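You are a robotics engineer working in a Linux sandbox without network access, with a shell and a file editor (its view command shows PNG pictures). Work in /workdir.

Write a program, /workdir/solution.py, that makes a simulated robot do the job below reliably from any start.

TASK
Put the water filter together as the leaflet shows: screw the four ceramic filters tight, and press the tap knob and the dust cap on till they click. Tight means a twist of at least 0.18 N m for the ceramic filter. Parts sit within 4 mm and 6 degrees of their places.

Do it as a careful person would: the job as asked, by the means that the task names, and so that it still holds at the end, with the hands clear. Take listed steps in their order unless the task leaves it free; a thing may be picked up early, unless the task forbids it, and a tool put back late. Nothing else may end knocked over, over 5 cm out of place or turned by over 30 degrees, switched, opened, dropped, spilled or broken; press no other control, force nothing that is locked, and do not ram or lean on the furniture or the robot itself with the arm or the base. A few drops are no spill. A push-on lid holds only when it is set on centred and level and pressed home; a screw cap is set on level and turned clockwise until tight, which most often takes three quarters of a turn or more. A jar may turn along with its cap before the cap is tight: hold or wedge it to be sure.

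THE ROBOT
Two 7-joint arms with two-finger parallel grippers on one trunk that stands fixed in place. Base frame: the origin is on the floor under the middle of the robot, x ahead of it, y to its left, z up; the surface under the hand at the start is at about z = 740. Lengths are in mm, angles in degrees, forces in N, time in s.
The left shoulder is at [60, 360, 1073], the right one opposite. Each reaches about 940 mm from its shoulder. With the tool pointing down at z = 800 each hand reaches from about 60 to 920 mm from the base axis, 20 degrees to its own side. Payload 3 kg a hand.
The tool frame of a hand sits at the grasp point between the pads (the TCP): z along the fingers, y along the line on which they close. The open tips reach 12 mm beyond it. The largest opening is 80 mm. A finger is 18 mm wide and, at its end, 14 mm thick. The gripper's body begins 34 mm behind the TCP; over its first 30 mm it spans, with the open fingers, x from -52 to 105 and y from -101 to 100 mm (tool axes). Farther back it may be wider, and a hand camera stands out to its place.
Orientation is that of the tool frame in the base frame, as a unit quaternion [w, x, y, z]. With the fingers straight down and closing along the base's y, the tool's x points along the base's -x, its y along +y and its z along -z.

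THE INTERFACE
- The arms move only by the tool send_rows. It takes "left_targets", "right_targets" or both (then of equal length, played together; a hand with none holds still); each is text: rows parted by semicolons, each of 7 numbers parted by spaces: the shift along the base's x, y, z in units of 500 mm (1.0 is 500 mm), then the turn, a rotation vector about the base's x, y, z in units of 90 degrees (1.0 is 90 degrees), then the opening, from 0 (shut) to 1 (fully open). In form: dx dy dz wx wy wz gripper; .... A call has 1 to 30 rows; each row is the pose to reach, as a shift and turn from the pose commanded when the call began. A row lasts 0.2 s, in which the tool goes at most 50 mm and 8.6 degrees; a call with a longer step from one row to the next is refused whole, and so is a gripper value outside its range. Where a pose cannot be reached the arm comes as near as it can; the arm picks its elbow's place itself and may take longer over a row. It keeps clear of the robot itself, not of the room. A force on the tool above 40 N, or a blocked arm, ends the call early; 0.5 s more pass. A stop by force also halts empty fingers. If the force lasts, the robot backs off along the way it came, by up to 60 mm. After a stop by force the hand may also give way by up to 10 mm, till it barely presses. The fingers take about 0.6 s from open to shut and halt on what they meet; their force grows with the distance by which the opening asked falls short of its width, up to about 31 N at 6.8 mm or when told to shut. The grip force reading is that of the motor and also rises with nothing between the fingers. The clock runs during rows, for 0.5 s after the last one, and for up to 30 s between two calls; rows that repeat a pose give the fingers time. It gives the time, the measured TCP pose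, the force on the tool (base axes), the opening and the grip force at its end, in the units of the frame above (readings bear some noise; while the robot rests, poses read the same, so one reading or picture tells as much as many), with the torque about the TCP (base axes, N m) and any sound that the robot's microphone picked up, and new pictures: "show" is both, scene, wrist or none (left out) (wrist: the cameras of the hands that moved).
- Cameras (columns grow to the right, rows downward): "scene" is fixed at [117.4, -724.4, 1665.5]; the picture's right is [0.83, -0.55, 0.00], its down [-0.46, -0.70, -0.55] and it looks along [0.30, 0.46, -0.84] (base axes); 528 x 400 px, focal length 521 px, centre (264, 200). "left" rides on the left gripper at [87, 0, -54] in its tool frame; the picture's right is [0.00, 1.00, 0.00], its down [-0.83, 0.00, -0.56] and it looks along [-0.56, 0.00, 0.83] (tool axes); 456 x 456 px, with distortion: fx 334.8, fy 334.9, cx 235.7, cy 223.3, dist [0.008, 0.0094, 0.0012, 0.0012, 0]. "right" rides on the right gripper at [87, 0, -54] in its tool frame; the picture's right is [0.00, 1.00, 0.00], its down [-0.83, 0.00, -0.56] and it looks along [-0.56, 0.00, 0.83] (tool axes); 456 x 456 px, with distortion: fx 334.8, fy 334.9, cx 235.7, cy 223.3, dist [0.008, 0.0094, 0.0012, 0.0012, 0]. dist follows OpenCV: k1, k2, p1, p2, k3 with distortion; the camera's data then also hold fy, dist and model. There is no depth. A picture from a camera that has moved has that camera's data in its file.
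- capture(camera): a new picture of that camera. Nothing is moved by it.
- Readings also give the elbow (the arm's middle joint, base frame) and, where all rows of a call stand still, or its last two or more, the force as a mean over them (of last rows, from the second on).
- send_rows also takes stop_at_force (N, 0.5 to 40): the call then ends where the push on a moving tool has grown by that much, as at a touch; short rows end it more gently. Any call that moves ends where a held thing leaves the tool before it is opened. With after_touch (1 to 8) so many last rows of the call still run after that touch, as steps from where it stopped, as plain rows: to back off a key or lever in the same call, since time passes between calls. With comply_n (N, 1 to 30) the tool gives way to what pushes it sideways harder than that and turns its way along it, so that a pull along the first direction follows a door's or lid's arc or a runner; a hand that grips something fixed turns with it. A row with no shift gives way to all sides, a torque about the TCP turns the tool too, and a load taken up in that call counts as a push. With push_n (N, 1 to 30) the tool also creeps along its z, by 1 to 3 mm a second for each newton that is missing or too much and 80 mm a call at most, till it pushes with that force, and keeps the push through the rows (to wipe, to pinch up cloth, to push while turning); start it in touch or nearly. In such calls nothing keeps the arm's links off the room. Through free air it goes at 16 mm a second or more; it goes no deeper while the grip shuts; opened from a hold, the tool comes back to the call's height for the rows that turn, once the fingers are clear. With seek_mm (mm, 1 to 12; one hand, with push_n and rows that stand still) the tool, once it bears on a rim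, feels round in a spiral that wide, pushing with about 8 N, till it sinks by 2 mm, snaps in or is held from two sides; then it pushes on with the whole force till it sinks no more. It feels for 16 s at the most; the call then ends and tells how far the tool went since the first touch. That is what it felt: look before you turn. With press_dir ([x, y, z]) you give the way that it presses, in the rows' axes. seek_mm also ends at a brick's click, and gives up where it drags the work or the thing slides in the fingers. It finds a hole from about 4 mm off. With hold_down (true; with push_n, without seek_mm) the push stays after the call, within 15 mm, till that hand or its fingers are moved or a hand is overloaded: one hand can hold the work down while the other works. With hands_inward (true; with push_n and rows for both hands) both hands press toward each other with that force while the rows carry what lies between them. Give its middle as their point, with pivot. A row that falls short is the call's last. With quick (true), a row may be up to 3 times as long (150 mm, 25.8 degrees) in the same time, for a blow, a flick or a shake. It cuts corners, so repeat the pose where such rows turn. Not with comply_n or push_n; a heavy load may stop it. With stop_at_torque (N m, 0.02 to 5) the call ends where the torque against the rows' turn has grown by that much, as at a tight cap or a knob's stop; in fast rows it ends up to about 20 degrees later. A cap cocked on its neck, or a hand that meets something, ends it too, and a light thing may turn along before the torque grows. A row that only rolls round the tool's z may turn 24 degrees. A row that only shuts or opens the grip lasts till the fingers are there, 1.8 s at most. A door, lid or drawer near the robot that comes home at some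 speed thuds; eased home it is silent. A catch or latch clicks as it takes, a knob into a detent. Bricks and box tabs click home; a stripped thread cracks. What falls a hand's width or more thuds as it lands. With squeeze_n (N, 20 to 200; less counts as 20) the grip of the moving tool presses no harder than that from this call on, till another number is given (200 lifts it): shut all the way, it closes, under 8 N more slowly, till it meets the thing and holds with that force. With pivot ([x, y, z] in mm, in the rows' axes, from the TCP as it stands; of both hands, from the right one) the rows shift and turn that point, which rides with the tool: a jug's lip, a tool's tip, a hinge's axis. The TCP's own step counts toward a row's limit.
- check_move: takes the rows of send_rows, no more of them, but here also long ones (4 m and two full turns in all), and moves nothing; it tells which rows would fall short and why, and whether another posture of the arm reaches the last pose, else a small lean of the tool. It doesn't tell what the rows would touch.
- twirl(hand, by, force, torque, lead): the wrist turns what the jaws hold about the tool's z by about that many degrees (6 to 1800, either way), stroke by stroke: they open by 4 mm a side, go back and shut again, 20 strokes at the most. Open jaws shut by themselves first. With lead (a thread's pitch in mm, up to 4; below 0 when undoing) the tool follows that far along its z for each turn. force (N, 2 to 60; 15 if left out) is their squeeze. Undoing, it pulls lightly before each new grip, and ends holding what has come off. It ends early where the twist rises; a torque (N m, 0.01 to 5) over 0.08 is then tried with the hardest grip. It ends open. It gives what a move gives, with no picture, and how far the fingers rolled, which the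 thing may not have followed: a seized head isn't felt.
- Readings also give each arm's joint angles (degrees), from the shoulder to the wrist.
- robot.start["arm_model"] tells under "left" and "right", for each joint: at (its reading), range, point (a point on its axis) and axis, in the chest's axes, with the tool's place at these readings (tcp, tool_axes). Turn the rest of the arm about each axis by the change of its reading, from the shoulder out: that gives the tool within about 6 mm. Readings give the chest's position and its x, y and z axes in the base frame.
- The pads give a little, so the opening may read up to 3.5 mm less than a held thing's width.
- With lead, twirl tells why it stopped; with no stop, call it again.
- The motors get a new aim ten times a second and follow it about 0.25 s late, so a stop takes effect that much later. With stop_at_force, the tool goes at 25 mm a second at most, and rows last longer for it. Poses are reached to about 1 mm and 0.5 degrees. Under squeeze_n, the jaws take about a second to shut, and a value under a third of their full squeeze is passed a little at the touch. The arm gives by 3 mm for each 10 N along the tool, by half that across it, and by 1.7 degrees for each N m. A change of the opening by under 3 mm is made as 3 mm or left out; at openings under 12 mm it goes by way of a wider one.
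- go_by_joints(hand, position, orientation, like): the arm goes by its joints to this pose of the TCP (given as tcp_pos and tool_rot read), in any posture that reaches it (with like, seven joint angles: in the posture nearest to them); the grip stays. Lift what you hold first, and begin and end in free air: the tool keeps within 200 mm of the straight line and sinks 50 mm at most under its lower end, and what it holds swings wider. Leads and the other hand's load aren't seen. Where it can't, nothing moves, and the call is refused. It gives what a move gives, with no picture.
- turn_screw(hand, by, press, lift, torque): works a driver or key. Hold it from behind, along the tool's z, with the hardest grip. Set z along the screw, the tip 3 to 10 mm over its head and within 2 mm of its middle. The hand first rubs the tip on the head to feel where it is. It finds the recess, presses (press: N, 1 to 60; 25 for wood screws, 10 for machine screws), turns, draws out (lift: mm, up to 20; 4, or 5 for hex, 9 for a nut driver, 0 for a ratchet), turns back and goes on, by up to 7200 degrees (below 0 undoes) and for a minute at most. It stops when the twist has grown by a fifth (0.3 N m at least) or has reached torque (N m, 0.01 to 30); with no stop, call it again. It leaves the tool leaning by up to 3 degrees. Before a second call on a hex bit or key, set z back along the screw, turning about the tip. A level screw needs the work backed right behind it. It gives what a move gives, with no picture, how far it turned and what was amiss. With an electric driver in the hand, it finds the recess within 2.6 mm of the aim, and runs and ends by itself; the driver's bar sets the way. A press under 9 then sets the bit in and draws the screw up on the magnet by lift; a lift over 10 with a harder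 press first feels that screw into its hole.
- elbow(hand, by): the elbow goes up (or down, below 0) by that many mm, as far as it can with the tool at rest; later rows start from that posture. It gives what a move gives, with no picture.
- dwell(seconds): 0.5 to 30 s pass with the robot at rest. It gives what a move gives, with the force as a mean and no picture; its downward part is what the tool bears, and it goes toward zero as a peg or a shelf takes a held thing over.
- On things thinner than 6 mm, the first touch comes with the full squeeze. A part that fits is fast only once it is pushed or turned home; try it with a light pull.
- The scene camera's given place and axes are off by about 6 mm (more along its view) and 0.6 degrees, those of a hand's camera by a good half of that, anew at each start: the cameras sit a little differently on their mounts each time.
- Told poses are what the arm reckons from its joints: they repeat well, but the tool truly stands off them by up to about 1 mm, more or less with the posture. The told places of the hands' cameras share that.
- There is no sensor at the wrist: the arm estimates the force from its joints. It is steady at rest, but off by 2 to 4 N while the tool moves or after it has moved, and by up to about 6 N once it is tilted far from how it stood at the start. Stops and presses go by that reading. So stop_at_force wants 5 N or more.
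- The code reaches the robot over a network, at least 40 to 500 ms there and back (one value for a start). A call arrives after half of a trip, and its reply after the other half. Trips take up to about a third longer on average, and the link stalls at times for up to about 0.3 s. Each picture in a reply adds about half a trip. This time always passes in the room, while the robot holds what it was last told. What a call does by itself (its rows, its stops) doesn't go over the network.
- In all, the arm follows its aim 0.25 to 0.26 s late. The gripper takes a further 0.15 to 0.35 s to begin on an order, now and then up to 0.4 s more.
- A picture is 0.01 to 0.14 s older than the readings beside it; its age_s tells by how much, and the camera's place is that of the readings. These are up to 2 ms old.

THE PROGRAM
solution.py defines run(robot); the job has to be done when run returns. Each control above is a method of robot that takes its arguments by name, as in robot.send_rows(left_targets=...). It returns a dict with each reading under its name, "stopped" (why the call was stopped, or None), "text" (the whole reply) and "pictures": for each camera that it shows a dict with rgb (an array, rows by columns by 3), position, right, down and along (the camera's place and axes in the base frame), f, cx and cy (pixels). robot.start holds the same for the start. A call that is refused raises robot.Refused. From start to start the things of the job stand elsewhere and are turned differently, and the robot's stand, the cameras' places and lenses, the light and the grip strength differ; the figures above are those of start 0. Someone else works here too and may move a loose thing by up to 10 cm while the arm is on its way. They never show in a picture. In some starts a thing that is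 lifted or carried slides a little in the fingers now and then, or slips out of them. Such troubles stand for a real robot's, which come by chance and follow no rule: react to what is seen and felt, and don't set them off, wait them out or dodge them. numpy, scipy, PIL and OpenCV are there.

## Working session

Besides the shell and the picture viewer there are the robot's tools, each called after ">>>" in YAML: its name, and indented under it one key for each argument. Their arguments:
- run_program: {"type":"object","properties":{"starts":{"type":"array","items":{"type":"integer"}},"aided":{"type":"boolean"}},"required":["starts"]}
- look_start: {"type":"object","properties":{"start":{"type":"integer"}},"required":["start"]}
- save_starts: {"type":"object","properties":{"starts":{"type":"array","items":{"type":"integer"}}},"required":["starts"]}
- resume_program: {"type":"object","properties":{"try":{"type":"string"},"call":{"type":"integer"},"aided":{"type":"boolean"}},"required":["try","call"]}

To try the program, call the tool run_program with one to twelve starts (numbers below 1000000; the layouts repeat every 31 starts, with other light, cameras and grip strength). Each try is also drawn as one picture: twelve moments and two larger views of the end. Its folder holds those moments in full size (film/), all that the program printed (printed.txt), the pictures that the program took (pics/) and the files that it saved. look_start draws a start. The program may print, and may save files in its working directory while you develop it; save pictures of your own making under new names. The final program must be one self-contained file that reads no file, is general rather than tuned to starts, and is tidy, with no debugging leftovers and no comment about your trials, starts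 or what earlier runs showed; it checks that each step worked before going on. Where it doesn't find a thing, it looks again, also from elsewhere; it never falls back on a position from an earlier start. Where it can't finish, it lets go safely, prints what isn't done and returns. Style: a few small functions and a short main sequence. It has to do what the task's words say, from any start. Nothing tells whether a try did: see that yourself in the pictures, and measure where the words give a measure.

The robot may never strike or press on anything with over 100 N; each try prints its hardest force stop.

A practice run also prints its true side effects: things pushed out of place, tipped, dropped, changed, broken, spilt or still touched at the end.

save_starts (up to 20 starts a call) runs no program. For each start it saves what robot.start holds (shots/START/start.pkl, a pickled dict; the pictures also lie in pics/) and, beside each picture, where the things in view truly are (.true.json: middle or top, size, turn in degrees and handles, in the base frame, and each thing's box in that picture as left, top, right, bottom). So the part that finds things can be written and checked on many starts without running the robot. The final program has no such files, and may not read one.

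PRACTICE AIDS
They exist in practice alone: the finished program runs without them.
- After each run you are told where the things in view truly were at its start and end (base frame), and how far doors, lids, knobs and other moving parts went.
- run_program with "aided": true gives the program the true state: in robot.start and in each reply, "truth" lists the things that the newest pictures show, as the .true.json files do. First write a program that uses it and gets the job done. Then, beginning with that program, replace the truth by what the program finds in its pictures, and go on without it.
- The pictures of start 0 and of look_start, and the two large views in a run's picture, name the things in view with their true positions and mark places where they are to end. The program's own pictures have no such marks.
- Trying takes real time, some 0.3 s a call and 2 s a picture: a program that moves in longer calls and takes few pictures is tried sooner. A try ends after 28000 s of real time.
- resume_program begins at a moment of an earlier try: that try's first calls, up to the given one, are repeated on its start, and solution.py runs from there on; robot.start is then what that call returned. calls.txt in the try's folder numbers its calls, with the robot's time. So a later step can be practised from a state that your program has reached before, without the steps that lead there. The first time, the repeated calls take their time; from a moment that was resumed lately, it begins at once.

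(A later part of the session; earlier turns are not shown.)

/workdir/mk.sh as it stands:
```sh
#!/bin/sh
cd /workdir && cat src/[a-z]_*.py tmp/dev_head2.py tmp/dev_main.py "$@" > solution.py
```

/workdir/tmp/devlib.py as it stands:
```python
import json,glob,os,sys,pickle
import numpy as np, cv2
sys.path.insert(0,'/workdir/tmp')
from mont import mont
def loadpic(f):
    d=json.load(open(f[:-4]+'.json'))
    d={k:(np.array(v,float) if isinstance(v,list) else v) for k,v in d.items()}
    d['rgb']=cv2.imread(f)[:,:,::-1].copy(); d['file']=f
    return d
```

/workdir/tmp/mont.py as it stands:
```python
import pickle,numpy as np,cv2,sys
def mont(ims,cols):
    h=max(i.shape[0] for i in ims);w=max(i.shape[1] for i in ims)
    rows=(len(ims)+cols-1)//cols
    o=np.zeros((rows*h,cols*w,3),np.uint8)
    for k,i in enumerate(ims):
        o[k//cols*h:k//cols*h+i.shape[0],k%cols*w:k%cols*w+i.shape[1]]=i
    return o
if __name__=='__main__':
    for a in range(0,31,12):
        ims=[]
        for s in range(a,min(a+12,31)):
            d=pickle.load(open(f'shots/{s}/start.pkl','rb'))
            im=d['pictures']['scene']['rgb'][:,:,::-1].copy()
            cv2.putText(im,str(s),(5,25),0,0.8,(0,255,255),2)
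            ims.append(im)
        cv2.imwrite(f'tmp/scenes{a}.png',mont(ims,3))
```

```bash
cd /workdir; cat src/c_vision.py; cat tmp/mocktest.py; cat tmp/mock1.txt; ps aux | grep -c mocktest
```

```text
# ---------------------------------------------------------------- seeing

# In the frame of a hand's camera as it should sit: the TCP, and the point midway between the two pads.
TCP, PADS = np.array([0, 42.2, 92.7]), np.array([0, 39.1, 92.2])
PAD_SPACING = 88


def box_corners(xs, ys, zs):
    return np.array(list(itertools.product(xs, ys, zs)), float)


def camera_pose(picture):
    axes = np.transpose([picture["right"], picture["down"], picture["along"]])
    return pose(picture["position"], Rotation.from_matrix(axes).as_matrix())


def some(count, *arrays):
    """At most so many rows of the arrays, evenly picked."""
    picked = np.unique(np.linspace(0, len(arrays[0]) - 1, min(count, len(arrays[0]))).astype(int))
    return [array[picked] for array in arrays]


def sectors(directions):
    """Which of eight directions in the picture each of these is nearest to."""
    return np.round(np.arctan2(directions[:, 1], directions[:, 0]) * 8 / np.pi).astype(int) % 8


class Camera:
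    """A hand's camera: where it sees the pads, how it is tilted on its mount, and the gains that give
    the bright table its usual colour."""

    def __init__(self, picture):
        pixels = picture["rgb"].reshape(-1, 3).astype(float)
        bright = pixels[pixels.sum(1) >= np.percentile(pixels.sum(1), 75)]
        self.pads, self.tilt, self.gains = PADS, np.zeros(3), np.float32([167, 165, 152] / np.median(bright, axis=0))

    def find_pads(self, views):
        """Finds the black pads of the wide open fingers, which all the views show in the same place."""
        brightness = np.percentile([view.image.mean(2) for view in views], 75, axis=0)
        slopes = (np.dstack(np.indices(brightness.shape)[::-1]) - views[0].centre) / views[0].focal
        found = []
        for x, y, z in PADS + np.outer([-0.5, 0.5], PAD_SPACING * X):
            near = np.linalg.norm(slopes - (x / z, y / z), axis=2) < 0.22
            labels = ndimage.label(near & (brightness < 1.8 * np.percentile(brightness[near], 12)))[0]
            found.append(slopes[ndimage.binary_fill_holes(labels == np.bincount(labels[labels > 0]).argmax())].mean(0))
        self.pads = np.r_[np.mean(found, axis=0), 1] * PAD_SPACING / np.linalg.norm(found[1] - found[0])


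class View:
    """A picture from a hand's camera, freed of distortion and colour cast."""

    def __init__(self, picture, camera, tool, opening):
        self.camera, self.told = camera, camera_pose(picture)
        self.focal = np.array([picture["f"], picture.get("fy", picture["f"])])
        self.centre = np.array([picture["cx"], picture["cy"]])
        lens = np.array([[self.focal[0], 0, self.centre[0]], [0, self.focal[1], self.centre[1]], [0, 0, 1]])
        self.size = picture["rgb"].shape[1::-1]
        maps = cv2.initUndistortRectifyMap(lens, np.array(picture.get("dist", [0] * 5), float), None, lens, self.size, cv2.CV_32F)
        sharp = cv2.remap(picture["rgb"] * camera.gains, *maps, cv2.INTER_CUBIC, borderMode=cv2.BORDER_REPLICATE)
        self.image = cv2.GaussianBlur(np.maximum(sharp, 0), (0, 0), 0.6)
        self.free = np.zeros(self.size[::-1], np.uint8)
        self.free[4:-4, 4:-4] = 1
        for side in (-1, 1):
            tip = box_corners((-11, 11), side * (opening / 2 + np.array([-1.5, 16])), (-11, 14))
            root = box_corners((-12, 12), side * (opening / 2 + np.array([5, 29])), (-40, -22))
            corners = self.project(carry(tool, np.r_[tip, root]))
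            cv2.fillConvexPoly(self.free, cv2.convexHull(corners.round().astype(np.int32)), 0)

    @property
    def axes(self):
        return self.told[:3, :3] @ turn(self.camera.tilt, 1)

    @property
    def eye(self):
        return carry(self.told, PADS) - self.axes @ self.camera.pads

    @cached_property
    def colours(self):
        """For each colour, how well each pixel matches it."""
        smooth = cv2.GaussianBlur(self.image, (0, 0), 1.2)
        red, green, blue = np.moveaxis(np.log(smooth + 8), 2, 0)
        values = np.dstack([red - green, blue - green, smooth.mean(2)])
        return np.float16([1 / (1 + (((values - c[:3]) / c[3:]) ** 2).sum(2) ** 4) for c in np.float32(list(COLOURS.values()))])

    @cached_property
    def nearby_edges(self):
        """For each of eight directions, whether an edge across it lies near each pixel."""
        smooth = cv2.GaussianBlur(self.image, (0, 0), 0.9)
        down, right = np.gradient(smooth, axis=(0, 1))
        slopes = np.array([np.linalg.norm(np.cos(a) * right + np.sin(a) * down, axis=2) for a in np.arange(8) * np.pi / 8])
        strength = np.clip(slopes / (smooth.mean(2) + 40) / 0.05 - 0.3, 0, 1) * (slopes / (slopes.max(0) + 1e-6)) ** 6
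        near = np.array([cv2.blur(cv2.dilate(np.float32(layer), np.ones((3, 3))), (3, 3)) for layer in strength])
        return np.float16(np.maximum(near - 0.5 * np.roll(near, 4, 0), 0))

    def hints(self, shape, points):
        """Whether a telling colour of the shape and an edge are seen within its radius of each point."""
        reach = shape.radius * self.focal[0] / np.linalg.norm(points - self.eye, axis=1) + 3
        marks = self.colours[shape.telling].max(0) > 0.6, self.nearby_edges.max(0) > 0.5
        return np.all([cv2.distanceTransform(np.uint8(~mark), cv2.DIST_L2, 3)[self.cells(points)] < reach for mark in marks], axis=0)

    def project(self, points):
        local = (points - self.eye) @ self.axes
        return local[..., :2] / np.maximum(local[..., 2:], 1) * self.focal + self.centre

    def rays(self, pixels):
        return unit(np.c_[(pixels - self.centre) / self.focal, np.ones(len(pixels))]) @ self.axes.T

    def cells(self, points):
        """The rows and columns at which the points are seen."""
        column, row = np.moveaxis(np.clip(self.project(points) + 0.5, 0, np.subtract(self.size, 1)).astype(int), -1, 0)
        return row, column

    def sees(self, points, things):
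        seen = self.free[self.cells(points)] > 0
        for thing in things:
            seen[seen] = ~thing.hides(points[seen], self.eye)
        return seen

    def outline(self, part, step):
        """The part's outline, as far as it does not hide it itself: points, the directions across it
        in the picture, and weights."""
        eye = carry(inverse(part.T), self.eye)
        points, tangents, normals, weights = part.shape.outline(eye, step)
        seen = ~part.shape.hides(points + 0.15 * normals, eye)
        points, ahead = carry(part.T, (points + 0.02 * normals)[seen]), carry(part.T, (points + 0.02 * normals + 0.1 * tangents)[seen])
        return points, unit(self.project(ahead) - self.project(points))[:, ::-1] * [1, -1], weights[seen]

    def skin(self, part, count):
        """Points of the part's surface that face the camera, and their colours' numbers."""
        shape, eye = part.shape, carry(inverse(part.T), self.eye)
        facing = ((unit(eye - shape.skin) * shape.normals).sum(1) > 0.4) & (shape.colours >= 0)
        points, colours = some(3 * count, (shape.skin + 0.3 * shape.normals)[facing], shape.colours[facing])
        seen = ~shape.hides(points, eye)
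        return some(count, carry(part.T, points[seen]), colours[seen])

    def edges(self, part, others, window):
        """For the part's visible outline: its points, their directions across it in the picture, the
        offsets to the nearest clear edge along these, the points' weights and those edges' strength."""
        step = np.clip(np.linalg.norm(part.middle - self.eye) / 100, 1.2, 4) * (1.5 if part.shape.radius > 50 else 1)
        points, across, weights = self.outline(part, step)
        seen = self.sees(points + unit(self.eye - points), others)
        points, across, weights = points[seen], across[seen], weights[seen]
        if not len(points):
            return points, across, *np.zeros((3, 0))
        pixels, along = self.project(points), across[:, ::-1] * [1, -1]
        offsets = np.arange(-window - 1, window + 1.1, 0.5)
        lines = [np.float32(pixels[:, None] + side * along[:, None] + offsets[:, None] * across[:, None]) for side in (-1.3, 0, 1.3)]
        profile = sum(cv2.remap(self.image, line, None, cv2.INTER_CUBIC) for line in lines) / 3
        slope = np.linalg.norm(profile[:, 2:] - profile[:, :-2], axis=2)
        left, middle, right = slope[:, :-2], slope[:, 1:-1], slope[:, 2:]
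        contrast = middle / (profile[:, 2:-2].mean(2) + 40)
        strength = np.clip(contrast / 0.08 - 0.25, 0, 1) * (middle >= np.maximum(left, right))
        merit = (strength + np.minimum(contrast, 0.4) * (strength > 0)) * np.exp(-(offsets[2:-2] / window) ** 2)
        best = np.arange(len(points)), merit.argmax(1)
        fraction = 0.25 * (left[best] - right[best]) / np.minimum(left[best] - 2 * middle[best] + right[best], -1e-6)
        return points, across, offsets[2:-2][best[1]] + np.clip(fraction, -0.5, 0.5), weights, strength[best]


def fit(part, frame, slack, views, others, windows, guess=np.zeros(6), calibrate=False):
    """Moves the part, first by the guess, then till its outline lies on the pictures' edges. slack tells how far it
    is expected to shift along and turn about the frame's axes. With calibrate, the camera's tilt is fitted too.
    The part may look a little stouter or slimmer than its shape."""
    start, camera = inverse(frame) @ part.T, views[0].camera
    slack, state = np.r_[slack, 0.4, 0.4, 0.4, 0.01], np.r_[guess, camera.tilt * calibrate, 0]
    part.T = frame @ moved(pose(), state[:3], state[3:6]) @ start
    for window in windows:
        rows, offsets, weights = [], [], []
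        for view in views:
            points, across, offset, weight, strength = view.edges(part, others, window)
            local, pull = (points - view.eye) @ view.axes, across * view.focal
            pull = np.c_[pull, -(pull * local[:, :2]).sum(1) / local[:, 2]] / local[:, 2:]
            lever, in_frame = carry(inverse(frame), points) - state[:3], pull @ view.axes.T @ frame[:3, :3]
            stouter = (carry(inverse(part.T), points) * (pull @ view.axes.T @ part.T[:3, :3]))[:, :2].sum(1)
            rows.append(np.c_[in_frame, np.radians(np.c_[np.cross(lever, in_frame), np.cross(pull, local - camera.pads) * calibrate]), stouter])
            offsets.append(offset)
            weights.append(weight * strength)
        J, offset, weight = np.concatenate(rows), np.concatenate(offsets), np.concatenate(weights)
        change = np.zeros(10)
        for width in (1, 0.6, 0.4, 0.3, 0.3):
            trust = 0.6 * weight / max(1, window / 3) ** 2 / (1 + ((J @ change - offset) / (width * window)) ** 2) ** 2
            change = np.linalg.solve(J.T * trust @ J + np.diag(slack ** -2.0), J.T @ (trust * offset) - state / slack ** 2)
        state[:9] += change[:9]
        part.T = frame @ moved(pose(), state[:3], state[3:6]) @ start
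        if calibrate:
            camera.tilt = state[6:9].copy()


def agreement(part, views, others=()):
    """The share of the part's visible outline that lies on edges."""
    offset, weight, strength = np.concatenate([view.edges(part, others, 1.5)[2:] for view in views], axis=1)
    return (weight * strength * np.exp(-offset ** 2)).sum() / (weight.sum() + 8)


def grade(part, views, others=()):
    """The agreement, less if the part lacks its colours. Close views don't count for these, as the hand shades them."""
    matches = []
    for view in views:
        if np.linalg.norm(view.eye - part.middle) > 230:
            points, colours = view.skin(part, 60)
            matches.append(view.colours[colours, *view.cells(points)][view.sees(points, others)])
    colour = np.concatenate([*matches, np.zeros(3)]).mean() if matches else 1
    return agreement(part, views, others) * min(1, colour / 0.7)


def refine(part, views, others, frame, likely, slack, wide, tries=8, margin=0.06):
    """Fits the part near its likely pose, and more widely round its present one in case that fits better by
    the margin. Gives the grade."""
    start, results, chance = part.T, [], np.random.default_rng(0)
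    for attempt in range(2 + tries):
        part.T, room = (likely, slack) if attempt < 2 else (start, wide)
        guess = chance.normal(size=6) * room * (0.7 if attempt > 3 else 0)
        fit(part, frame, room, views, others, ((3, 2, 1.5, 1.5), (8, 5, 3, 2, 1.5))[attempt % 2], guess)
        results.append((grade(part, views, others) - margin * (attempt > 1), part.T))
        best, part.T = max(results, key=lambda result: result[0])
        if attempt and (best > 0.8 - margin or best < 0.08 and attempt > 2):
            break
    return best


def track(part, views, others, pivot, shift, yaw):
    """Finds an upright part again that may have slid by up to shift and turned about the pivot by up to yaw. Gives its grade."""
    shifts, outlines, matches, results = box_corners(*[np.arange(-shift, shift + 1, 1.5)] * 2, [0]), [], [], []
    for view in views:
        points, across, weights = view.outline(part, 4)
        seen = view.sees(points + unit(view.eye - points), others)
        outlines.append(some(250, points[seen], sectors(across[seen]), weights[seen]))
    for degrees in range(-yaw, yaw + 1, 2):
        change, match = moved(pivot, 0, degrees * Z) @ inverse(pivot), np.zeros(len(shifts))
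        for view, (points, directions, weights) in zip(views, outlines):
            cells = view.cells(carry(change, points) + shifts[:, None])
            match += (view.nearby_edges[directions, *cells] * weights * view.free[cells]).sum(1)
        matches.append((match.max(), pose(shifts[match.argmax()]) @ change))
    start = part.T
    for change in [np.eye(4)] + [change for _, change in sorted(matches, key=lambda entry: -entry[0])[:3]]:
        part.T = change @ start
        fit(part, change @ pivot, [0.2 + shift / 6] * 2 + [1.5, 0.01, 0.01, 0.01 + yaw / 6], views, others, (5, 3, 2, 1.5))
        results.append((grade(part, views, others), part.T))
    best, part.T = max(results, key=lambda result: result[0])
    return best


def rough_grades(part, shifts, views, seen):
    """A quick grade for the part moved by each of the shifts; seen tells for each view which of them it shows."""
    edge, outline, match, skin = np.zeros((4, len(shifts)))
    for view, shown in zip(views, seen):
        shown = shown & (edge * match >= 0.13 * outline * skin - 8)
        if not shown.any():
            continue
        points, across, weights = some(48, *view.outline(part, max(5, part.shape.radius / 4)))
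        cells = view.cells(points + shifts[shown, None])
        weights = weights * view.free[cells]
        edge[shown] += (view.nearby_edges[sectors(across), *cells] * weights).sum(1)
        outline[shown] += weights.sum(1)
        points, colours = view.skin(part, 14)
        cells = view.cells(points + shifts[shown, None])
        match[shown] += (view.colours[colours, *cells] * view.free[cells]).sum(1)
        skin[shown] += view.free[cells].sum(1)
    return edge / (outline + 20) * match / (skin + 6)
import runpy,sys,os,glob,json,pickle,time,traceback
sys.path.insert(0,'/workdir/tmp')
from mock import *
import vlib,t4
def one(L):
    os.makedirs(f'/tmp/mk/{L}',exist_ok=True);os.chdir(f'/tmp/mk/{L}')
    G={};exec(compile(open('/workdir/tmp/mocksol.py').read(),'solution.py','exec'),G)
    def survey(arms):
        sc=arms[0].scene;G['ARMS'][:]=arms;s=t4.layout(L)[0]
        sc.mat=G['Block'](s.mat.T,s.mat.half);sc.fixtures=[G['Block'](b.T,b.half) for b in s.fixtures];sc.stack=[G['Part'](p.kind,p.T) for p in s.stack];sc.loose=[G['Part'](p.kind,p.T) for p in s.loose]
        n=lambda k,P:sum(p.kind==k for p in P)
        G['SEATS'][:]=[seat for i,seat in enumerate(G['SEATS']) if n(seat.kind,G['SEATS'][:i+1])<=n(seat.kind,sc.loose) and (seat.base=='tank' or n(seat.base,sc.loose))]
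        G['SEATS'][:]=[seat for seat in G['SEATS'] if seat.base=='tank' or n(seat.base,G['SEATS'])]
        G['SEATS'][:]=[seat for seat in G['SEATS'] if seat.base=='tank' or n(seat.base,G['SEATS'])]
        if len(G['SEATS'])<17: print('only',len(G['SEATS']))
    G['survey']=survey;G['Arm'].view=lambda s:None;G['refine']=lambda *a,**k:.8;G['grade']=lambda *a,**k:.8;G['hook']=lambda r:None
    G['screw']=G['press']=G['square']=G['inspect']=lambda *a:True;G['Scene'].locate=lambda *a:True;G['Scene'].settle=lambda *a,**k:.8;G['Scene'].update=lambda *a:None;G['checkpoint']=lambda *a:None
    m=Mock(G,L);oldpick=G['take'];oldrel=G['release']
    def pick(plan): m.width[plan.arm.side]=plan.width-.2;oldpick(plan)
    def rel(arm): m.width[arm.side]=0;return oldrel(arm)
    old=G['Arm'].travel
    def travel(a,goal,q):
        try: old(a,goal,q)
        except G['Trouble']:
            print('  noway',a.side,a.q.round(),a.tool[:3,3].round(),q.round(),goal[:3,3].round());pickle.dump((G['snapshot'](m),a.side,[(b.q,b.tool,b.opening) for b in G['ARMS']],goal,q),open('/tmp/mk/noway.pkl','wb'));raise
    G['Arm'].travel=travel
    G['take']=pick;G['release']=rel;t0=time.process_time()
    G['run'](m);print('layout',L,m.n,'calls','%.0f s'%(time.process_time()-t0),flush=True)
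for L in sys.argv[1:]: one(int(L))
only 12
The water filter is put together.
layout 0 284 calls 98 s
only 13
Trouble: no filter can be reached
Trouble: no filter can be reached
Trouble: no filter can be reached
Trouble: no filter can be reached
Trouble: no filter can be reached
Trouble: no filter can be reached
Trouble: no filter can be reached
Trouble: no filter can be reached
Not done: too much trouble with one step; not mounted: filter, clear, lid
layout 4 357 calls 139 s
2
```

```bash
cd /workdir; cat tmp/t4.py; cat tmp/t8.py; cat tmp/mock.py; grep -v "^ *[0-9]* \(gripped\|look\|grasp\|down\)" /tmp/mk/4/log.txt | cut -c1-200 | tail -30
```

```text
from vlib import *
import time,os
np.set_printoptions(suppress=True,linewidth=170,precision=1)
def log(*a): pass
def layout(L):
    class R: start=pickle.load(open(f'/workdir/shots/{L}/start.pkl','rb'))
    T=[]
    for f in glob.glob(f'/workdir/shots/{L}/pics/*.true.json'):
        t=json.load(open(f));T+=t if isinstance(t,list) else t.get('things',t)
    P=truthparts(T);sc=Scene();tank=[p for p in P if p.kind=='tank'][0];sc.stack=[tank];sc.loose=[p for p in P if p is not tank];
    foot=tank.T[0,3]-60+180+45;n=np.array([-.866,0,.5]);sc.fixtures=[Block(pose([foot,-310,TABLE],np.c_[-Y,np.cross(n,-Y),n])@pose([0,140,-98]),[250,180,100])]
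    sc.mat=Block(pose([tank.T[0,3]-60,tank.T[1,3],TABLE]),[180,460,9])
    rng=np.random.default_rng(L+int(os.environ.get('SEED',0)))
    for p in sc.loose:
        if p.tilt>60: p.T=resting(p.kind,turn(Z,90*rng.integers(4))@p.T[:3,:3],p.middle)
        low=p.T[2,3]+p.shape.lowest(p.T[:3,:3]);p.T[2,3]+=(TABLE if sc.mat.distance(p.middle*[1,1,0]+Z*745)>0 else MAT)-low
        if 15<p.tilt<60 and p.kind=='washer':
            d=p.middle-sc.mat.T[:3,3];out=X*np.sign(d[0]) if abs(abs(d[0])-180)<abs(abs(d[1])-460) else Y*np.sign(d[1])
            R_=turn(np.cross(Z,out),p.tilt);e=sc.mat.T[:3,3]+out*(180 if out[0] else 460);c=p.middle.copy();c+=out*((e-c)@out+4)
            p.T=resting('washer',R_,np.r_[c[:2],TABLE])
    arms=Arm(R,'right',sc),Arm(R,'left',sc);arms[0].other,arms[1].other=arms[1],arms[0]
    return sc,arms
if __name__=='__main__':
  for L in map(int,sys.argv[1:]):
    sc,arms=layout(L)
    for p in sc.loose:
        d=np.hypot(p.middle[0]-60,abs(p.middle[1])-360)
        if d<300:
            t0=time.time();out=[]
            for a in sorted(arms,key=lambda a:-a.sign*p.middle[1]):
                pl=pick_plans(a,p)
                out.append(pl and (round(float(pl[0].cost),1),int(angle((p.T@pl[0].grip)[:3,2],-Z)),pl[0].look,pl[0].q.round().astype(int).tolist()))
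            print(L,p.kind,int(d),int(angle(p.axis,Z)),*out,'%.1fs'%(time.time()-t0))
from t4 import *
def diag(L,kind,near=None):
    sc,arms=layout(L)
    for p in [p for p in sc.loose if p.kind==kind and (near is None or np.linalg.norm(p.middle[:2]-near)<30)]:
        print(L,kind,p.middle.round(),'axis',p.axis.round(2),'mat',sc.mat.T[:2,3].round(),'tank',sc.stack[0].T[:2,3].round(),round(heading(sc.stack[0].T[:,0])))
        print('  near',[(o.kind,*(o.middle-p.middle)[:2].round().astype(int).tolist(),int(angle(o.axis,Z))) for o in sc.loose+sc.stack if o is not p and np.linalg.norm((o.middle-p.middle)[:2])<140+o.shape.radius])
        rolls = range(0, 360, 15) if p.axis[2] > 0.6 else (0, 180, -12, 12, 168, 192, -24, 24, 156, 204)
        turns = np.array([pose(rotation=turn(Z, heading(p.T[2, :2]) + roll)) for roll in rolls])
        print('  hand',[(int(round(heading([-g[2,2],-g[0,2]]))),round(float(hand_costs(arms[int(p.middle[1]>0)],p.T@turns@g,w+8,p).min()),1)) for g,w,c in grips(p)][::3])
        for a in arms:
            pl=pick_plans(a,p)
            print('  ',a.side,[(int(round(angle(q.grip[:3,2],-Z))),round(float(q.cost),1)) for q in pl][:10])
if __name__=='__main__':
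    for x in sys.argv[1:]:
        L,k=x.split(':');diag(int(L),k)
import sys,pickle,glob,json,copy
import numpy as np
from scipy.spatial.transform import Rotation
class Mock:
    class Refused(Exception): pass
    def __init__(s,G,layout):
        s.G=G;s.start=pickle.load(open(f'/workdir/shots/{layout}/start.pkl','rb'));s.o={k:v for k,v in s.start.items()};s.n=0
        s.L={h:G['Linkage'](s.start,h) for h in('left','right')};s.width={'left':0,'right':0}
    def T(s,h): return s.G['pose'](s.o[h+'_tcp_pos'],Rotation.from_quat(s.o[h+'_tool_rot'],scalar_first=True).as_matrix())
    def set(s,h,T,q):
        q,ok=s.L[h].solve(T[None],np.array([q],float))
        if not ok[0]: print('   mock: unreachable',h,T[:3,3].round(),q.round())
        s.o[h+'_tcp_pos']=T[:3,3].tolist();s.o[h+'_tool_rot']=Rotation.from_matrix(T[:3,:3]).as_quat(scalar_first=True).tolist();s.o[h+'_joint angles']=q[0].tolist()
    def go_by_joints(s,hand,position,orientation,like):
        s.n+=1;s.set(hand,s.G['pose'](position,Rotation.from_quat(orientation,scalar_first=True).as_matrix()),like);return dict(s.o)
    def send_rows(s,**k):
        s.n+=1
        for h in('left','right'):
            if h+'_targets' in k:
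                R=np.array([[float(x) for x in r.split()] for r in k[h+'_targets'].split(';')]);r=R[-1]
                D=np.diff(np.r_[np.zeros((1,7)),R],axis=0)
                if len(R)>30 or np.linalg.norm(D[:,:3],axis=1).max()*500>50 or np.linalg.norm(D[:,3:6],axis=1).max()*90>8.6: raise s.Refused('rows')
                s.set(h,s.G['moved'](s.T(h),r[:3]*500,r[3:6]*90),s.o[h+'_joint angles']);s.o[h+'_opening']=max(r[6]*80,s.width[h])
        return dict(s.o)
    def capture(s,camera):
        p=dict(s.start['pictures'][camera]);return dict(pictures={camera:p})
  14 put 2.88 False [ 320. -330.  749.] [ -8.  20.   0. 141.  20.  83.   7.]
  18 plan black [ 320. -330.  789.] 2.83 2.05 left 0.0 [ 54.  46.  22.  77. -18.  61. -42.]
  19 put 0.7 True [490.  52. 799.] [ 22.   3.  14. 129.  -1.  48. -39.]
  20 plan plate [602. 252. 770.] 0.78 0.53 left 0.0 [  6.  19.   5. 127.  -3.  35. -38.]
  21 put 0.34 True [490.  20. 882.] [ 25.   8.  13. 126.  -3.  46. -50.]
  25 plan washer [ 412. -413.  753.] 5.12 4.31 right 0.0 [ -0.  -4.  -9. 164.  -2.  19. -38.]
  27 put 0.58 True [460.  50. 893.] [ 37.  12.   9. 121.  -2.  48. -43.]
  31 plan washer [ 480. -177.  753.] 1.72 1.42 right 0.0 [ 28.   9.  -4. 146.   1.  25. -38.]
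  32 put 0.39 True [460. -10. 893.] [ 33.   6.   8. 129.  -1.  45. -48.]
  36 plan washer [ 369. -100.  753.] 2.16 1.91 right 0.0 [ 35.   3.   5. 156.  -1.  22. -35.]
  37 put 0.39 True [520. -10. 893.] [ 32.  13.   6. 119.  -2.  48. -51.]
  41 plan washer [ 282. -514.  744.] 9.35 8.41 right 24.0 [  3.   3. -38. 156.   3.  46.  -1.]
  42 put 1.24 True [520.  50. 893.] [ 43.  31.   3.  88. -13.  82. -25.]
  53 plan filter [ 418. -229.  768.] 7.23 5.57 left 64.0 [ 94.  48. -33.  91.  -2.  51. 101.]
  55 put 1.93 False [520. 230. 749.] [ -7.  33.   4. 117.  48.  81.  26.]
  57 plan filter [520. 230. 789.] 1.72 0.96 left 0.0 [ 13.   3.   3. 141.  -0.  36.   1.]
  58 put 0.37 True [460.  50. 901.] [ 28.  -7.  10. 127.   1.  60.  -8.]
  68 plan filter [ 579. -352.  768.] 9.12 7.16 right 64.0 [ 82.  42. -65. 138.  21.  26. 102.]
  69 put 2.35 False [ 380. -290.  749.] [  8.  28.  -5. 125.  15.  91.   5.]
  71 plan filter [ 380. -290.  789.] 2.31 1.69 left 0.0 [58. 41.  7. 82. -5. 57. -8.]
  73 put 0.47 True [460. -10. 901.] [ 36.  -0.   7. 120.   0.  61. -17.]
  77 TROUBLE no filter can be reached
  81 TROUBLE no filter can be reached
  85 TROUBLE no filter can be reached
  95 TROUBLE no filter can be reached
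 105 TROUBLE no filter can be reached
 115 TROUBLE no filter can be reached
 128 TROUBLE no filter can be reached
 138 TROUBLE no filter can be reached
 139 end 0
```

```bash
cd /workdir/tmp; export OMP_NUM_THREADS=1 OPENBLAS_NUM_THREADS=1; cat vlib.py | head -40; python t8.py 4:filter 2>&1 | cut -c1-400; cat mock1.txt | tail -5
```

```text
import sys;sys.path.insert(0,'/workdir/tmp')
from devlib import *
for _f in sorted(glob.glob('/workdir/src/[a-z]_*.py')): exec(compile(open(_f).read(),_f,'exec'))
NAMES={'steel filter tank':'tank','black cartridge':'black','beige cartridge':'beige','blue filter plate':'plate','red rubber washer':'washer','white filler cup':'cup','yellow felt plug':'plug','red tap knob':'knob','ceramic filter':'filter','black dust cap':'cap','clear upper tank':'clear','blue filter lid':'lid'}
NOM=pose([87,0,-53],np.array([[0,1,0],[-.827,0,-.562],[-.562,0,.827]]).T)
def truthpart(t):
    k=NAMES[t['name']];R=turn(Z,t['yaw'])@turn(X,t['tilt'] if t['tilt']>60 else 0);c=np.array(t['centre'])
    if k=='tank': R=turn(Z,t['yaw']-90);c=c-17.5*R@X
    p=Part(k,pose(c-R@Z*SHAPES[k].height/2,R));p.tilt=t['tilt'];return p
def truthparts(T):
    P=[]
    for t in T[::-1]:
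        p=truthpart(t)
        if not any(q.kind==p.kind and np.linalg.norm(q.middle-p.middle)<10 for q in P): P.append(p)
    return P
def loadsurvey(f):
    S=pickle.load(open(f,'rb'));cams={h:Camera(dict(rgb=cv2.imread(f[:-10]+f'pics/000_{h}.png')[:,:,::-1])) for h in('left','right')};V=[]
    for i,s in enumerate(S['shots']):
        v=View(s['pic'],cams[s['side']],s['tool'] if 'tool' in s else camera_pose(s['pic'])@inverse(NOM),s.get('opening',80));v.side=s['side'];v.tag=s.get('tag','survey' if i<12 else 'tank');V.append(v)
    return V,truthparts(S['truth']),cams
SURVEYS=sorted(glob.glob('/workdir/runs/*/survey.pkl'))
def draw(v,parts,others=(),crop=None,size=300,col=(255,0,255),zoom=1.4):
    im=np.clip(v.image[:,:,::-1],0,255).astype(np.uint8);pts=[v.project(v.edges(p,[o for o in (*parts,*others) if o is not p],2)[0]) for p in parts]
    lo=np.zeros(2);s=size/456
    if crop is not None:
        u=v.project(carry(crop.T,crop.shape.skin));sz=(u.max(0)-u.min(0)).max()*zoom;lo=(u.max(0)+u.min(0))/2-sz/2;s=size/sz
    im=cv2.warpAffine(im,np.array([[s,0,-s*lo[0]],[0,s,-s*lo[1]]]),(size,size),flags=cv2.INTER_CUBIC)
    for u in (np.concatenate(pts) if pts else []): cv2.circle(im,tuple(((u-lo)*s*16).astype(int)),9,col,-1,cv2.LINE_AA,4)
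    return im[::-1,::-1].copy()
from mont import mont
def loadview(run,i):
    d=pickle.load(open(glob.glob(f'/workdir/runs/{run}*')[0]+'/v%03d.pkl'%i,'rb'));c=Camera(d['pic']);c.gains=d['gains'];
    if 'mount' in d: c.tilt=difference(pose(),d['mount'])[3:];c.pads=carry(inverse(d['mount']),PADS)
    else: c.pads,c.tilt=d['pads'],d['tilt']
    v=View(d['pic'],c,d['tool'],d['opening']);v.d=d;v.tool=d['tool'];v.held=d['held'] and Part(*d['held']);v.parts=[Part(*p) for p in d['parts']];return v
def showviews(run,idx,size=380,cols=4,overlay=True,out='/workdir/tmp/a.png'):
    ims=[]
    for i in idx:
        v=loadview(run,i);ps=([v.held] if v.held else [])+[p for p in v.parts if np.linalg.norm(p.middle-v.eye)<320]
        im=draw(v,ps if overlay else [],size=size);cv2.putText(im,str(i),(size//2-15,16),0,.6,(0,255,255),2);ims.append(im)
4 filter [ 579. -352.  768.] axis [0.1 1.  0. ] mat [430.  20.] tank [490.  20.] -180
  near [('cap', -72, 108, 0)]
  hand [(-72, 3.6), (-64, 4.9), (-56, inf), (48, inf), (56, inf), (64, 4.9), (72, 3.6), (90, 1.9), (-116, 3.0), (64, 2.8), (-116, 2.8), (64, 1.4), (-116, 5.7), (64, 3.2)]
   right [(90, 3.3), (90, 3.3), (72, 3.7), (64, 3.8), (90, 3.9), (72, 3.9), (56, 4.3), (64, 4.5), (72, 4.6), (56, 5.2)]
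   left []
4 filter [ 418. -229.  768.] axis [-0.9 -0.5  0. ] mat [430.  20.] tank [490.  20.] -180
  near [('cap', 89, -15, 0), ('filter', 93, 128, 89), ('washer', -49, 129, 0), ('washer', 62, 52, 0)]
  hand [(-72, 1.5), (-64, 2.0), (-56, 3.0), (48, inf), (56, inf), (64, 2.0), (72, 1.5), (90, 0.5), (-116, 3.0), (64, 1.8), (-116, 4.7), (64, inf), (-116, 2.9), (64, 2.5)]
   right [(90, 2.7), (90, 3.1), (90, 3.8), (90, 6.1), (90, 6.9), (90, 7.2), (90, 8.3), (90, 8.6), (72, 8.7), (72, 9.0)]
   left [(90, 2.4), (90, 2.9), (72, 3.1), (72, 3.2), (72, 3.4), (90, 3.6), (64, 3.6), (64, 3.7), (64, 3.8), (72, 4.1)]
4 filter [ 511. -101.  768.] axis [-1.  -0.1  0. ] mat [430.  20.] tank [490.  20.] -180
  near [('cap', -4, -143, 0), ('filter', -93, -128, 89), ('knob', 62, -39, 89), ('washer', -142, 1, 0), ('washer', -31, -76, 0), ('tank', -22, 121, 0)]
  hand [(-72, inf), (-64, inf), (-56, inf), (48, inf), (56, inf), (64, inf), (72, inf), (90, inf), (-116, inf), (64, inf), (-116, inf), (64, inf), (-116, inf), (64, inf)]
   right []
   left []
Not done: too much trouble with one step; not mounted: filter, clear, lid
layout 4 357 calls 139 s
only 15
The water filter is put together.
layout 5 315 calls 81 s
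```

```bash
cd /workdir; ./mk.sh; python -c "import ast;ast.parse(open('solution.py').read())"
```

```text
(no output)
```

>>> run_program:
  starts: [62,66,67,68]
  aided: true

```text
start 62: the program ran to its end; ended at 2189 s after 1078 calls; force stops 1, the hardest at 40 N; side effects: none; picture: runs/027_start62/film.png
truly, at the start (base frame, mm): steel filter tank middle [494.0, -3.0, 819.0], turned 177.0 degrees; black cartridge middle [347.0, -359.0, 789.0], turned -133.0 degrees; beige cartridge middle [284.0, -508.0, 780.0], turned -43.0 degrees; blue filter plate middle [608.0, 206.0, 769.0], turned 173.0 degrees; red rubber washer middle [279.0, -107.0, 753.0], turned -49.0 degrees; red rubber washer middle [264.0, -275.0, 753.0], turned 127.0 degrees; red rubber washer middle [577.0, -510.0, 744.0], turned 150.0 degrees; red rubber washer middle [519.0, -411.0, 753.0], turned 33.0 degrees; clear upper tank middle [536.0, 460.0, 798.0], turned -21.0 degrees; blue filter lid middle [308.0, 424.0, 762.0], turned 167.0 degrees; white filler cup middle [276.0, -1.0, 762.0], turned -149.0 degrees; yellow felt plug middle [313.0, 189.0, 766.0], turned -174.0 degrees; red tap knob middle [395.0, -144.0, 762.0], turned -141.0 degrees; ceramic filter middle [354.0, -72.0, 767.0], turned 125.0 degrees; ceramic filter middle [382.0, -232.0, 767.0], turned 24.0 degrees; ceramic filter middle [527.0, -281.0, 767.0], turned -124.0 degrees
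truly, at the end (base frame, mm): steel filter tank middle [494.0, 0.0, 819.0], turned 173.0 degrees; blue filter plate middle [493.0, -16.0, 902.0], turned 84.0 degrees; red rubber washer middle [519.0, -50.0, 897.0], turned 162.0 degrees; clear upper tank middle [500.0, 309.0, 798.0], turned 36.0 degrees; blue filter lid middle [308.0, 425.0, 762.0], turned 167.0 degrees; white filler cup middle [276.0, 0.0, 762.0], turned -149.0 degrees; yellow felt plug middle [313.0, 190.0, 766.0], turned -174.0 degrees; ceramic filter middle [520.0, -49.0, 941.0], turned -129.0 degrees; ceramic filter middle [467.0, 17.0, 941.0], turned -100.0 degrees; ceramic filter middle [460.0, -43.0, 941.0], turned -159.0 degrees; ceramic filter middle [527.0, 10.0, 941.0], turned 38.0 degrees; black dust cap middle [372.0, -489.0, 750.0], turned -4.0 degrees
Trouble: no grip brings the knob to its seat
Trouble: the beige does not sit as it should
Trouble: the plate is not where it was
Trouble: the plate is not where it was
Trouble: the plate is not where it was
Trouble: the plate is not where it was
Trouble: the plate is not where it was
Trouble: the plate is not where it was
Trouble: the plate is not where it was
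Trouble: the plate is not where it was
Not done: too much trouble with one step; not mounted: clear, lid, cup, plug, cap

start 66: the program ran to its end; ended at 2075 s after 1025 calls; force stops 2, the hardest at 40 N; side effects: none; picture: runs/027_start66/film.png
truly, at the start (base frame, mm): steel filter tank middle [472.0, 20.0, 819.0], turned -90.0 degrees; black cartridge middle [512.0, -505.0, 760.0], turned -180.0 degrees; beige cartridge middle [273.0, -323.0, 789.0], turned 63.0 degrees; blue filter plate middle [602.0, 252.0, 769.0], turned 129.0 degrees; red rubber washer middle [480.0, -177.0, 753.0], turned 16.0 degrees; red rubber washer middle [282.0, -513.0, 744.0], turned 69.0 degrees; red rubber washer middle [369.0, -100.0, 753.0], turned 1.0 degrees; red rubber washer middle [412.0, -413.0, 753.0], turned -44.0 degrees; clear upper tank middle [433.0, 502.0, 796.0], turned -107.0 degrees; blue filter lid middle [342.0, 310.0, 762.0], turned -90.0 degrees; yellow felt plug middle [276.0, 426.0, 766.0], turned -57.0 degrees; red tap knob middle [573.0, -140.0, 762.0], turned 56.0 degrees; ceramic filter middle [511.0, -101.0, 768.0], turned 8.0 degrees; ceramic filter middle [253.0, -116.0, 767.0], turned 11.0 degrees; ceramic filter middle [418.0, -229.0, 768.0], turned 30.0 degrees; ceramic filter middle [579.0, -352.0, 768.0], turned -5.0 degrees
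truly, at the end (base frame, mm): steel filter tank middle [477.0, 16.0, 819.0], turned -90.0 degrees; blue filter plate middle [496.0, 15.0, 902.0], turned 90.0 degrees; clear upper tank middle [360.0, -149.0, 798.0], turned -52.0 degrees; blue filter lid middle [343.0, 309.0, 762.0], turned -90.0 degrees; yellow felt plug middle [277.0, 425.0, 766.0], turned -57.0 degrees; ceramic filter middle [526.0, 45.0, 941.0], turned -79.0 degrees; ceramic filter middle [466.0, 45.0, 941.0], turned -51.0 degrees; black dust cap middle [508.0, -245.0, 759.0], turned -96.0 degrees
Trouble: the fingers did not get hold of the washer
Trouble: the filter slipped
Trouble: the filter is not where it was
Trouble: the plate is not where it was
Trouble: the plate is not where it was
Trouble: the plate is not where it was
Trouble: the plate is not where it was
Trouble: the plate is not where it was
Trouble: the clear is not where it was
Trouble: the plate is not where it was
Trouble: the plate is not where it was
Not done: too much trouble with one step; not mounted: clear, lid, cup, plug, cap

start 67: the program ran to its end; ended at 2013 s after 1013 calls; force stops 0; side effects: none; picture: runs/027_start67/film.png
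truly, at the start (base frame, mm): steel filter tank middle [472.0, 20.0, 819.0], turned -90.0 degrees; black cartridge middle [267.0, 84.0, 789.0], turned 35.0 degrees; beige cartridge middle [316.0, -120.0, 789.0], turned -176.0 degrees; blue filter plate middle [628.0, 207.0, 768.0], turned -96.0 degrees; red rubber washer middle [401.0, -327.0, 753.0], turned 100.0 degrees; red rubber washer middle [445.0, -156.0, 753.0], turned 170.0 degrees; red rubber washer middle [289.0, -208.0, 753.0], turned -139.0 degrees; red rubber washer middle [571.0, -286.0, 753.0], turned -133.0 degrees; clear upper tank middle [584.0, 388.0, 798.0], turned 179.0 degrees; blue filter lid middle [342.0, 310.0, 762.0], turned -90.0 degrees; white filler cup middle [320.0, 2.0, 762.0], turned 5.0 degrees; yellow felt plug middle [270.0, 569.0, 757.0], turned 1.0 degrees; red tap knob middle [559.0, -338.0, 762.0], turned -27.0 degrees; ceramic filter middle [581.0, -448.0, 766.0], turned -153.0 degrees; ceramic filter middle [323.0, -331.0, 768.0], turned -90.0 degrees; ceramic filter middle [441.0, -460.0, 758.0], turned 109.0 degrees
truly, at the end (base frame, mm): steel filter tank middle [475.0, 23.0, 819.0], turned -91.0 degrees; blue filter plate middle [493.0, 22.0, 902.0], turned 88.0 degrees; clear upper tank middle [459.0, -169.0, 798.0], turned -56.0 degrees; blue filter lid middle [343.0, 311.0, 762.0], turned -90.0 degrees; white filler cup middle [321.0, 3.0, 762.0], turned 5.0 degrees; yellow felt plug middle [270.0, 569.0, 757.0], turned 1.0 degrees; red tap knob middle [394.0, 25.0, 831.0], turned 152.0 degrees; ceramic filter middle [462.0, -7.0, 941.0], turned -134.0 degrees; ceramic filter middle [464.0, 53.0, 941.0], turned -147.0 degrees; ceramic filter middle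 [522.0, -9.0, 941.0], turned -132.0 degrees; ceramic filter middle [524.0, 51.0, 941.0], turned 158.0 degrees; black dust cap middle [486.0, -318.0, 759.0], turned -39.0 degrees
Trouble: the plate is not in the hand as it should be
Trouble: the plate is not where it was
Trouble: the plate is not where it was
Trouble: the plate is not where it was
Trouble: the plate is not where it was
Trouble: the plate is not where it was
Trouble: the plate is not where it was
Trouble: the plate is not where it was
Trouble: the plate is not where it was
Not done: too much trouble with one step; not mounted: clear, lid, cup, plug, cap

start 68: the program ran to its end; ended at 1831 s after 988 calls; force stops 0; side effects: none; picture: runs/027_start68/film.png
truly, at the start (base frame, mm): steel filter tank middle [472.0, 70.0, 819.0], turned -90.0 degrees; black cartridge middle [300.0, -110.0, 789.0], turned 93.0 degrees; beige cartridge middle [381.0, -451.0, 760.0], turned -178.0 degrees; blue filter plate middle [518.0, 260.0, 769.0], turned -90.0 degrees; red rubber washer middle [421.0, -134.0, 753.0], turned 87.0 degrees; red rubber washer middle [474.0, -480.0, 744.0], turned -81.0 degrees; red rubber washer middle [257.0, -289.0, 753.0], turned 134.0 degrees; red rubber washer middle [289.0, -207.0, 753.0], turned -33.0 degrees; clear upper tank middle [581.0, 471.0, 797.0], turned 117.0 degrees; blue filter lid middle [342.0, 360.0, 762.0], turned -90.0 degrees; white filler cup middle [307.0, 166.0, 762.0], turned -76.0 degrees; yellow felt plug middle [345.0, 481.0, 766.0], turned 37.0 degrees; red tap knob middle [530.0, -349.0, 762.0], turned 48.0 degrees; ceramic filter middle [413.0, -49.0, 767.0], turned -75.0 degrees; ceramic filter middle [577.0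, -251.0, 767.0], turned -170.0 degrees; ceramic filter middle [495.0, -267.0, 767.0], turned -116.0 degrees
truly, at the end (base frame, mm): steel filter tank middle [473.0, 70.0, 819.0], turned -91.0 degrees; blue filter plate middle [491.0, 68.0, 902.0], turned -91.0 degrees; clear upper tank middle [501.0, -151.0, 798.0], turned -44.0 degrees; blue filter lid middle [342.0, 360.0, 762.0], turned -90.0 degrees; white filler cup middle [307.0, 166.0, 762.0], turned -76.0 degrees; yellow felt plug middle [345.0, 481.0, 766.0], turned 37.0 degrees; red tap knob middle [392.0, 71.0, 831.0], turned 162.0 degrees; ceramic filter middle [522.0, 98.0, 941.0], turned -92.0 degrees; ceramic filter middle [461.0, 39.0, 941.0], turned -121.0 degrees; ceramic filter middle [462.0, 99.0, 941.0], turned -123.0 degrees; ceramic filter middle [521.0, 38.0, 941.0], turned -126.0 degrees; black dust cap middle [277.0, -372.0, 759.0], turned 59.0 degrees
Trouble: the washer is not where it was
Trouble: the washer is not where it was
Trouble: the left arm finds no free way
Trouble: the plate is not where it was
Trouble: the plate is not where it was
Trouble: the plate is not where it was
Trouble: the plate is not where it was
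Trouble: the plate is not where it was
Trouble: the plate is not where it was
Trouble: the clear slipped
Trouble: the plate is not where it was
Not done: too much trouble with one step; not mounted: clear, lid, cup, plug, cap
```

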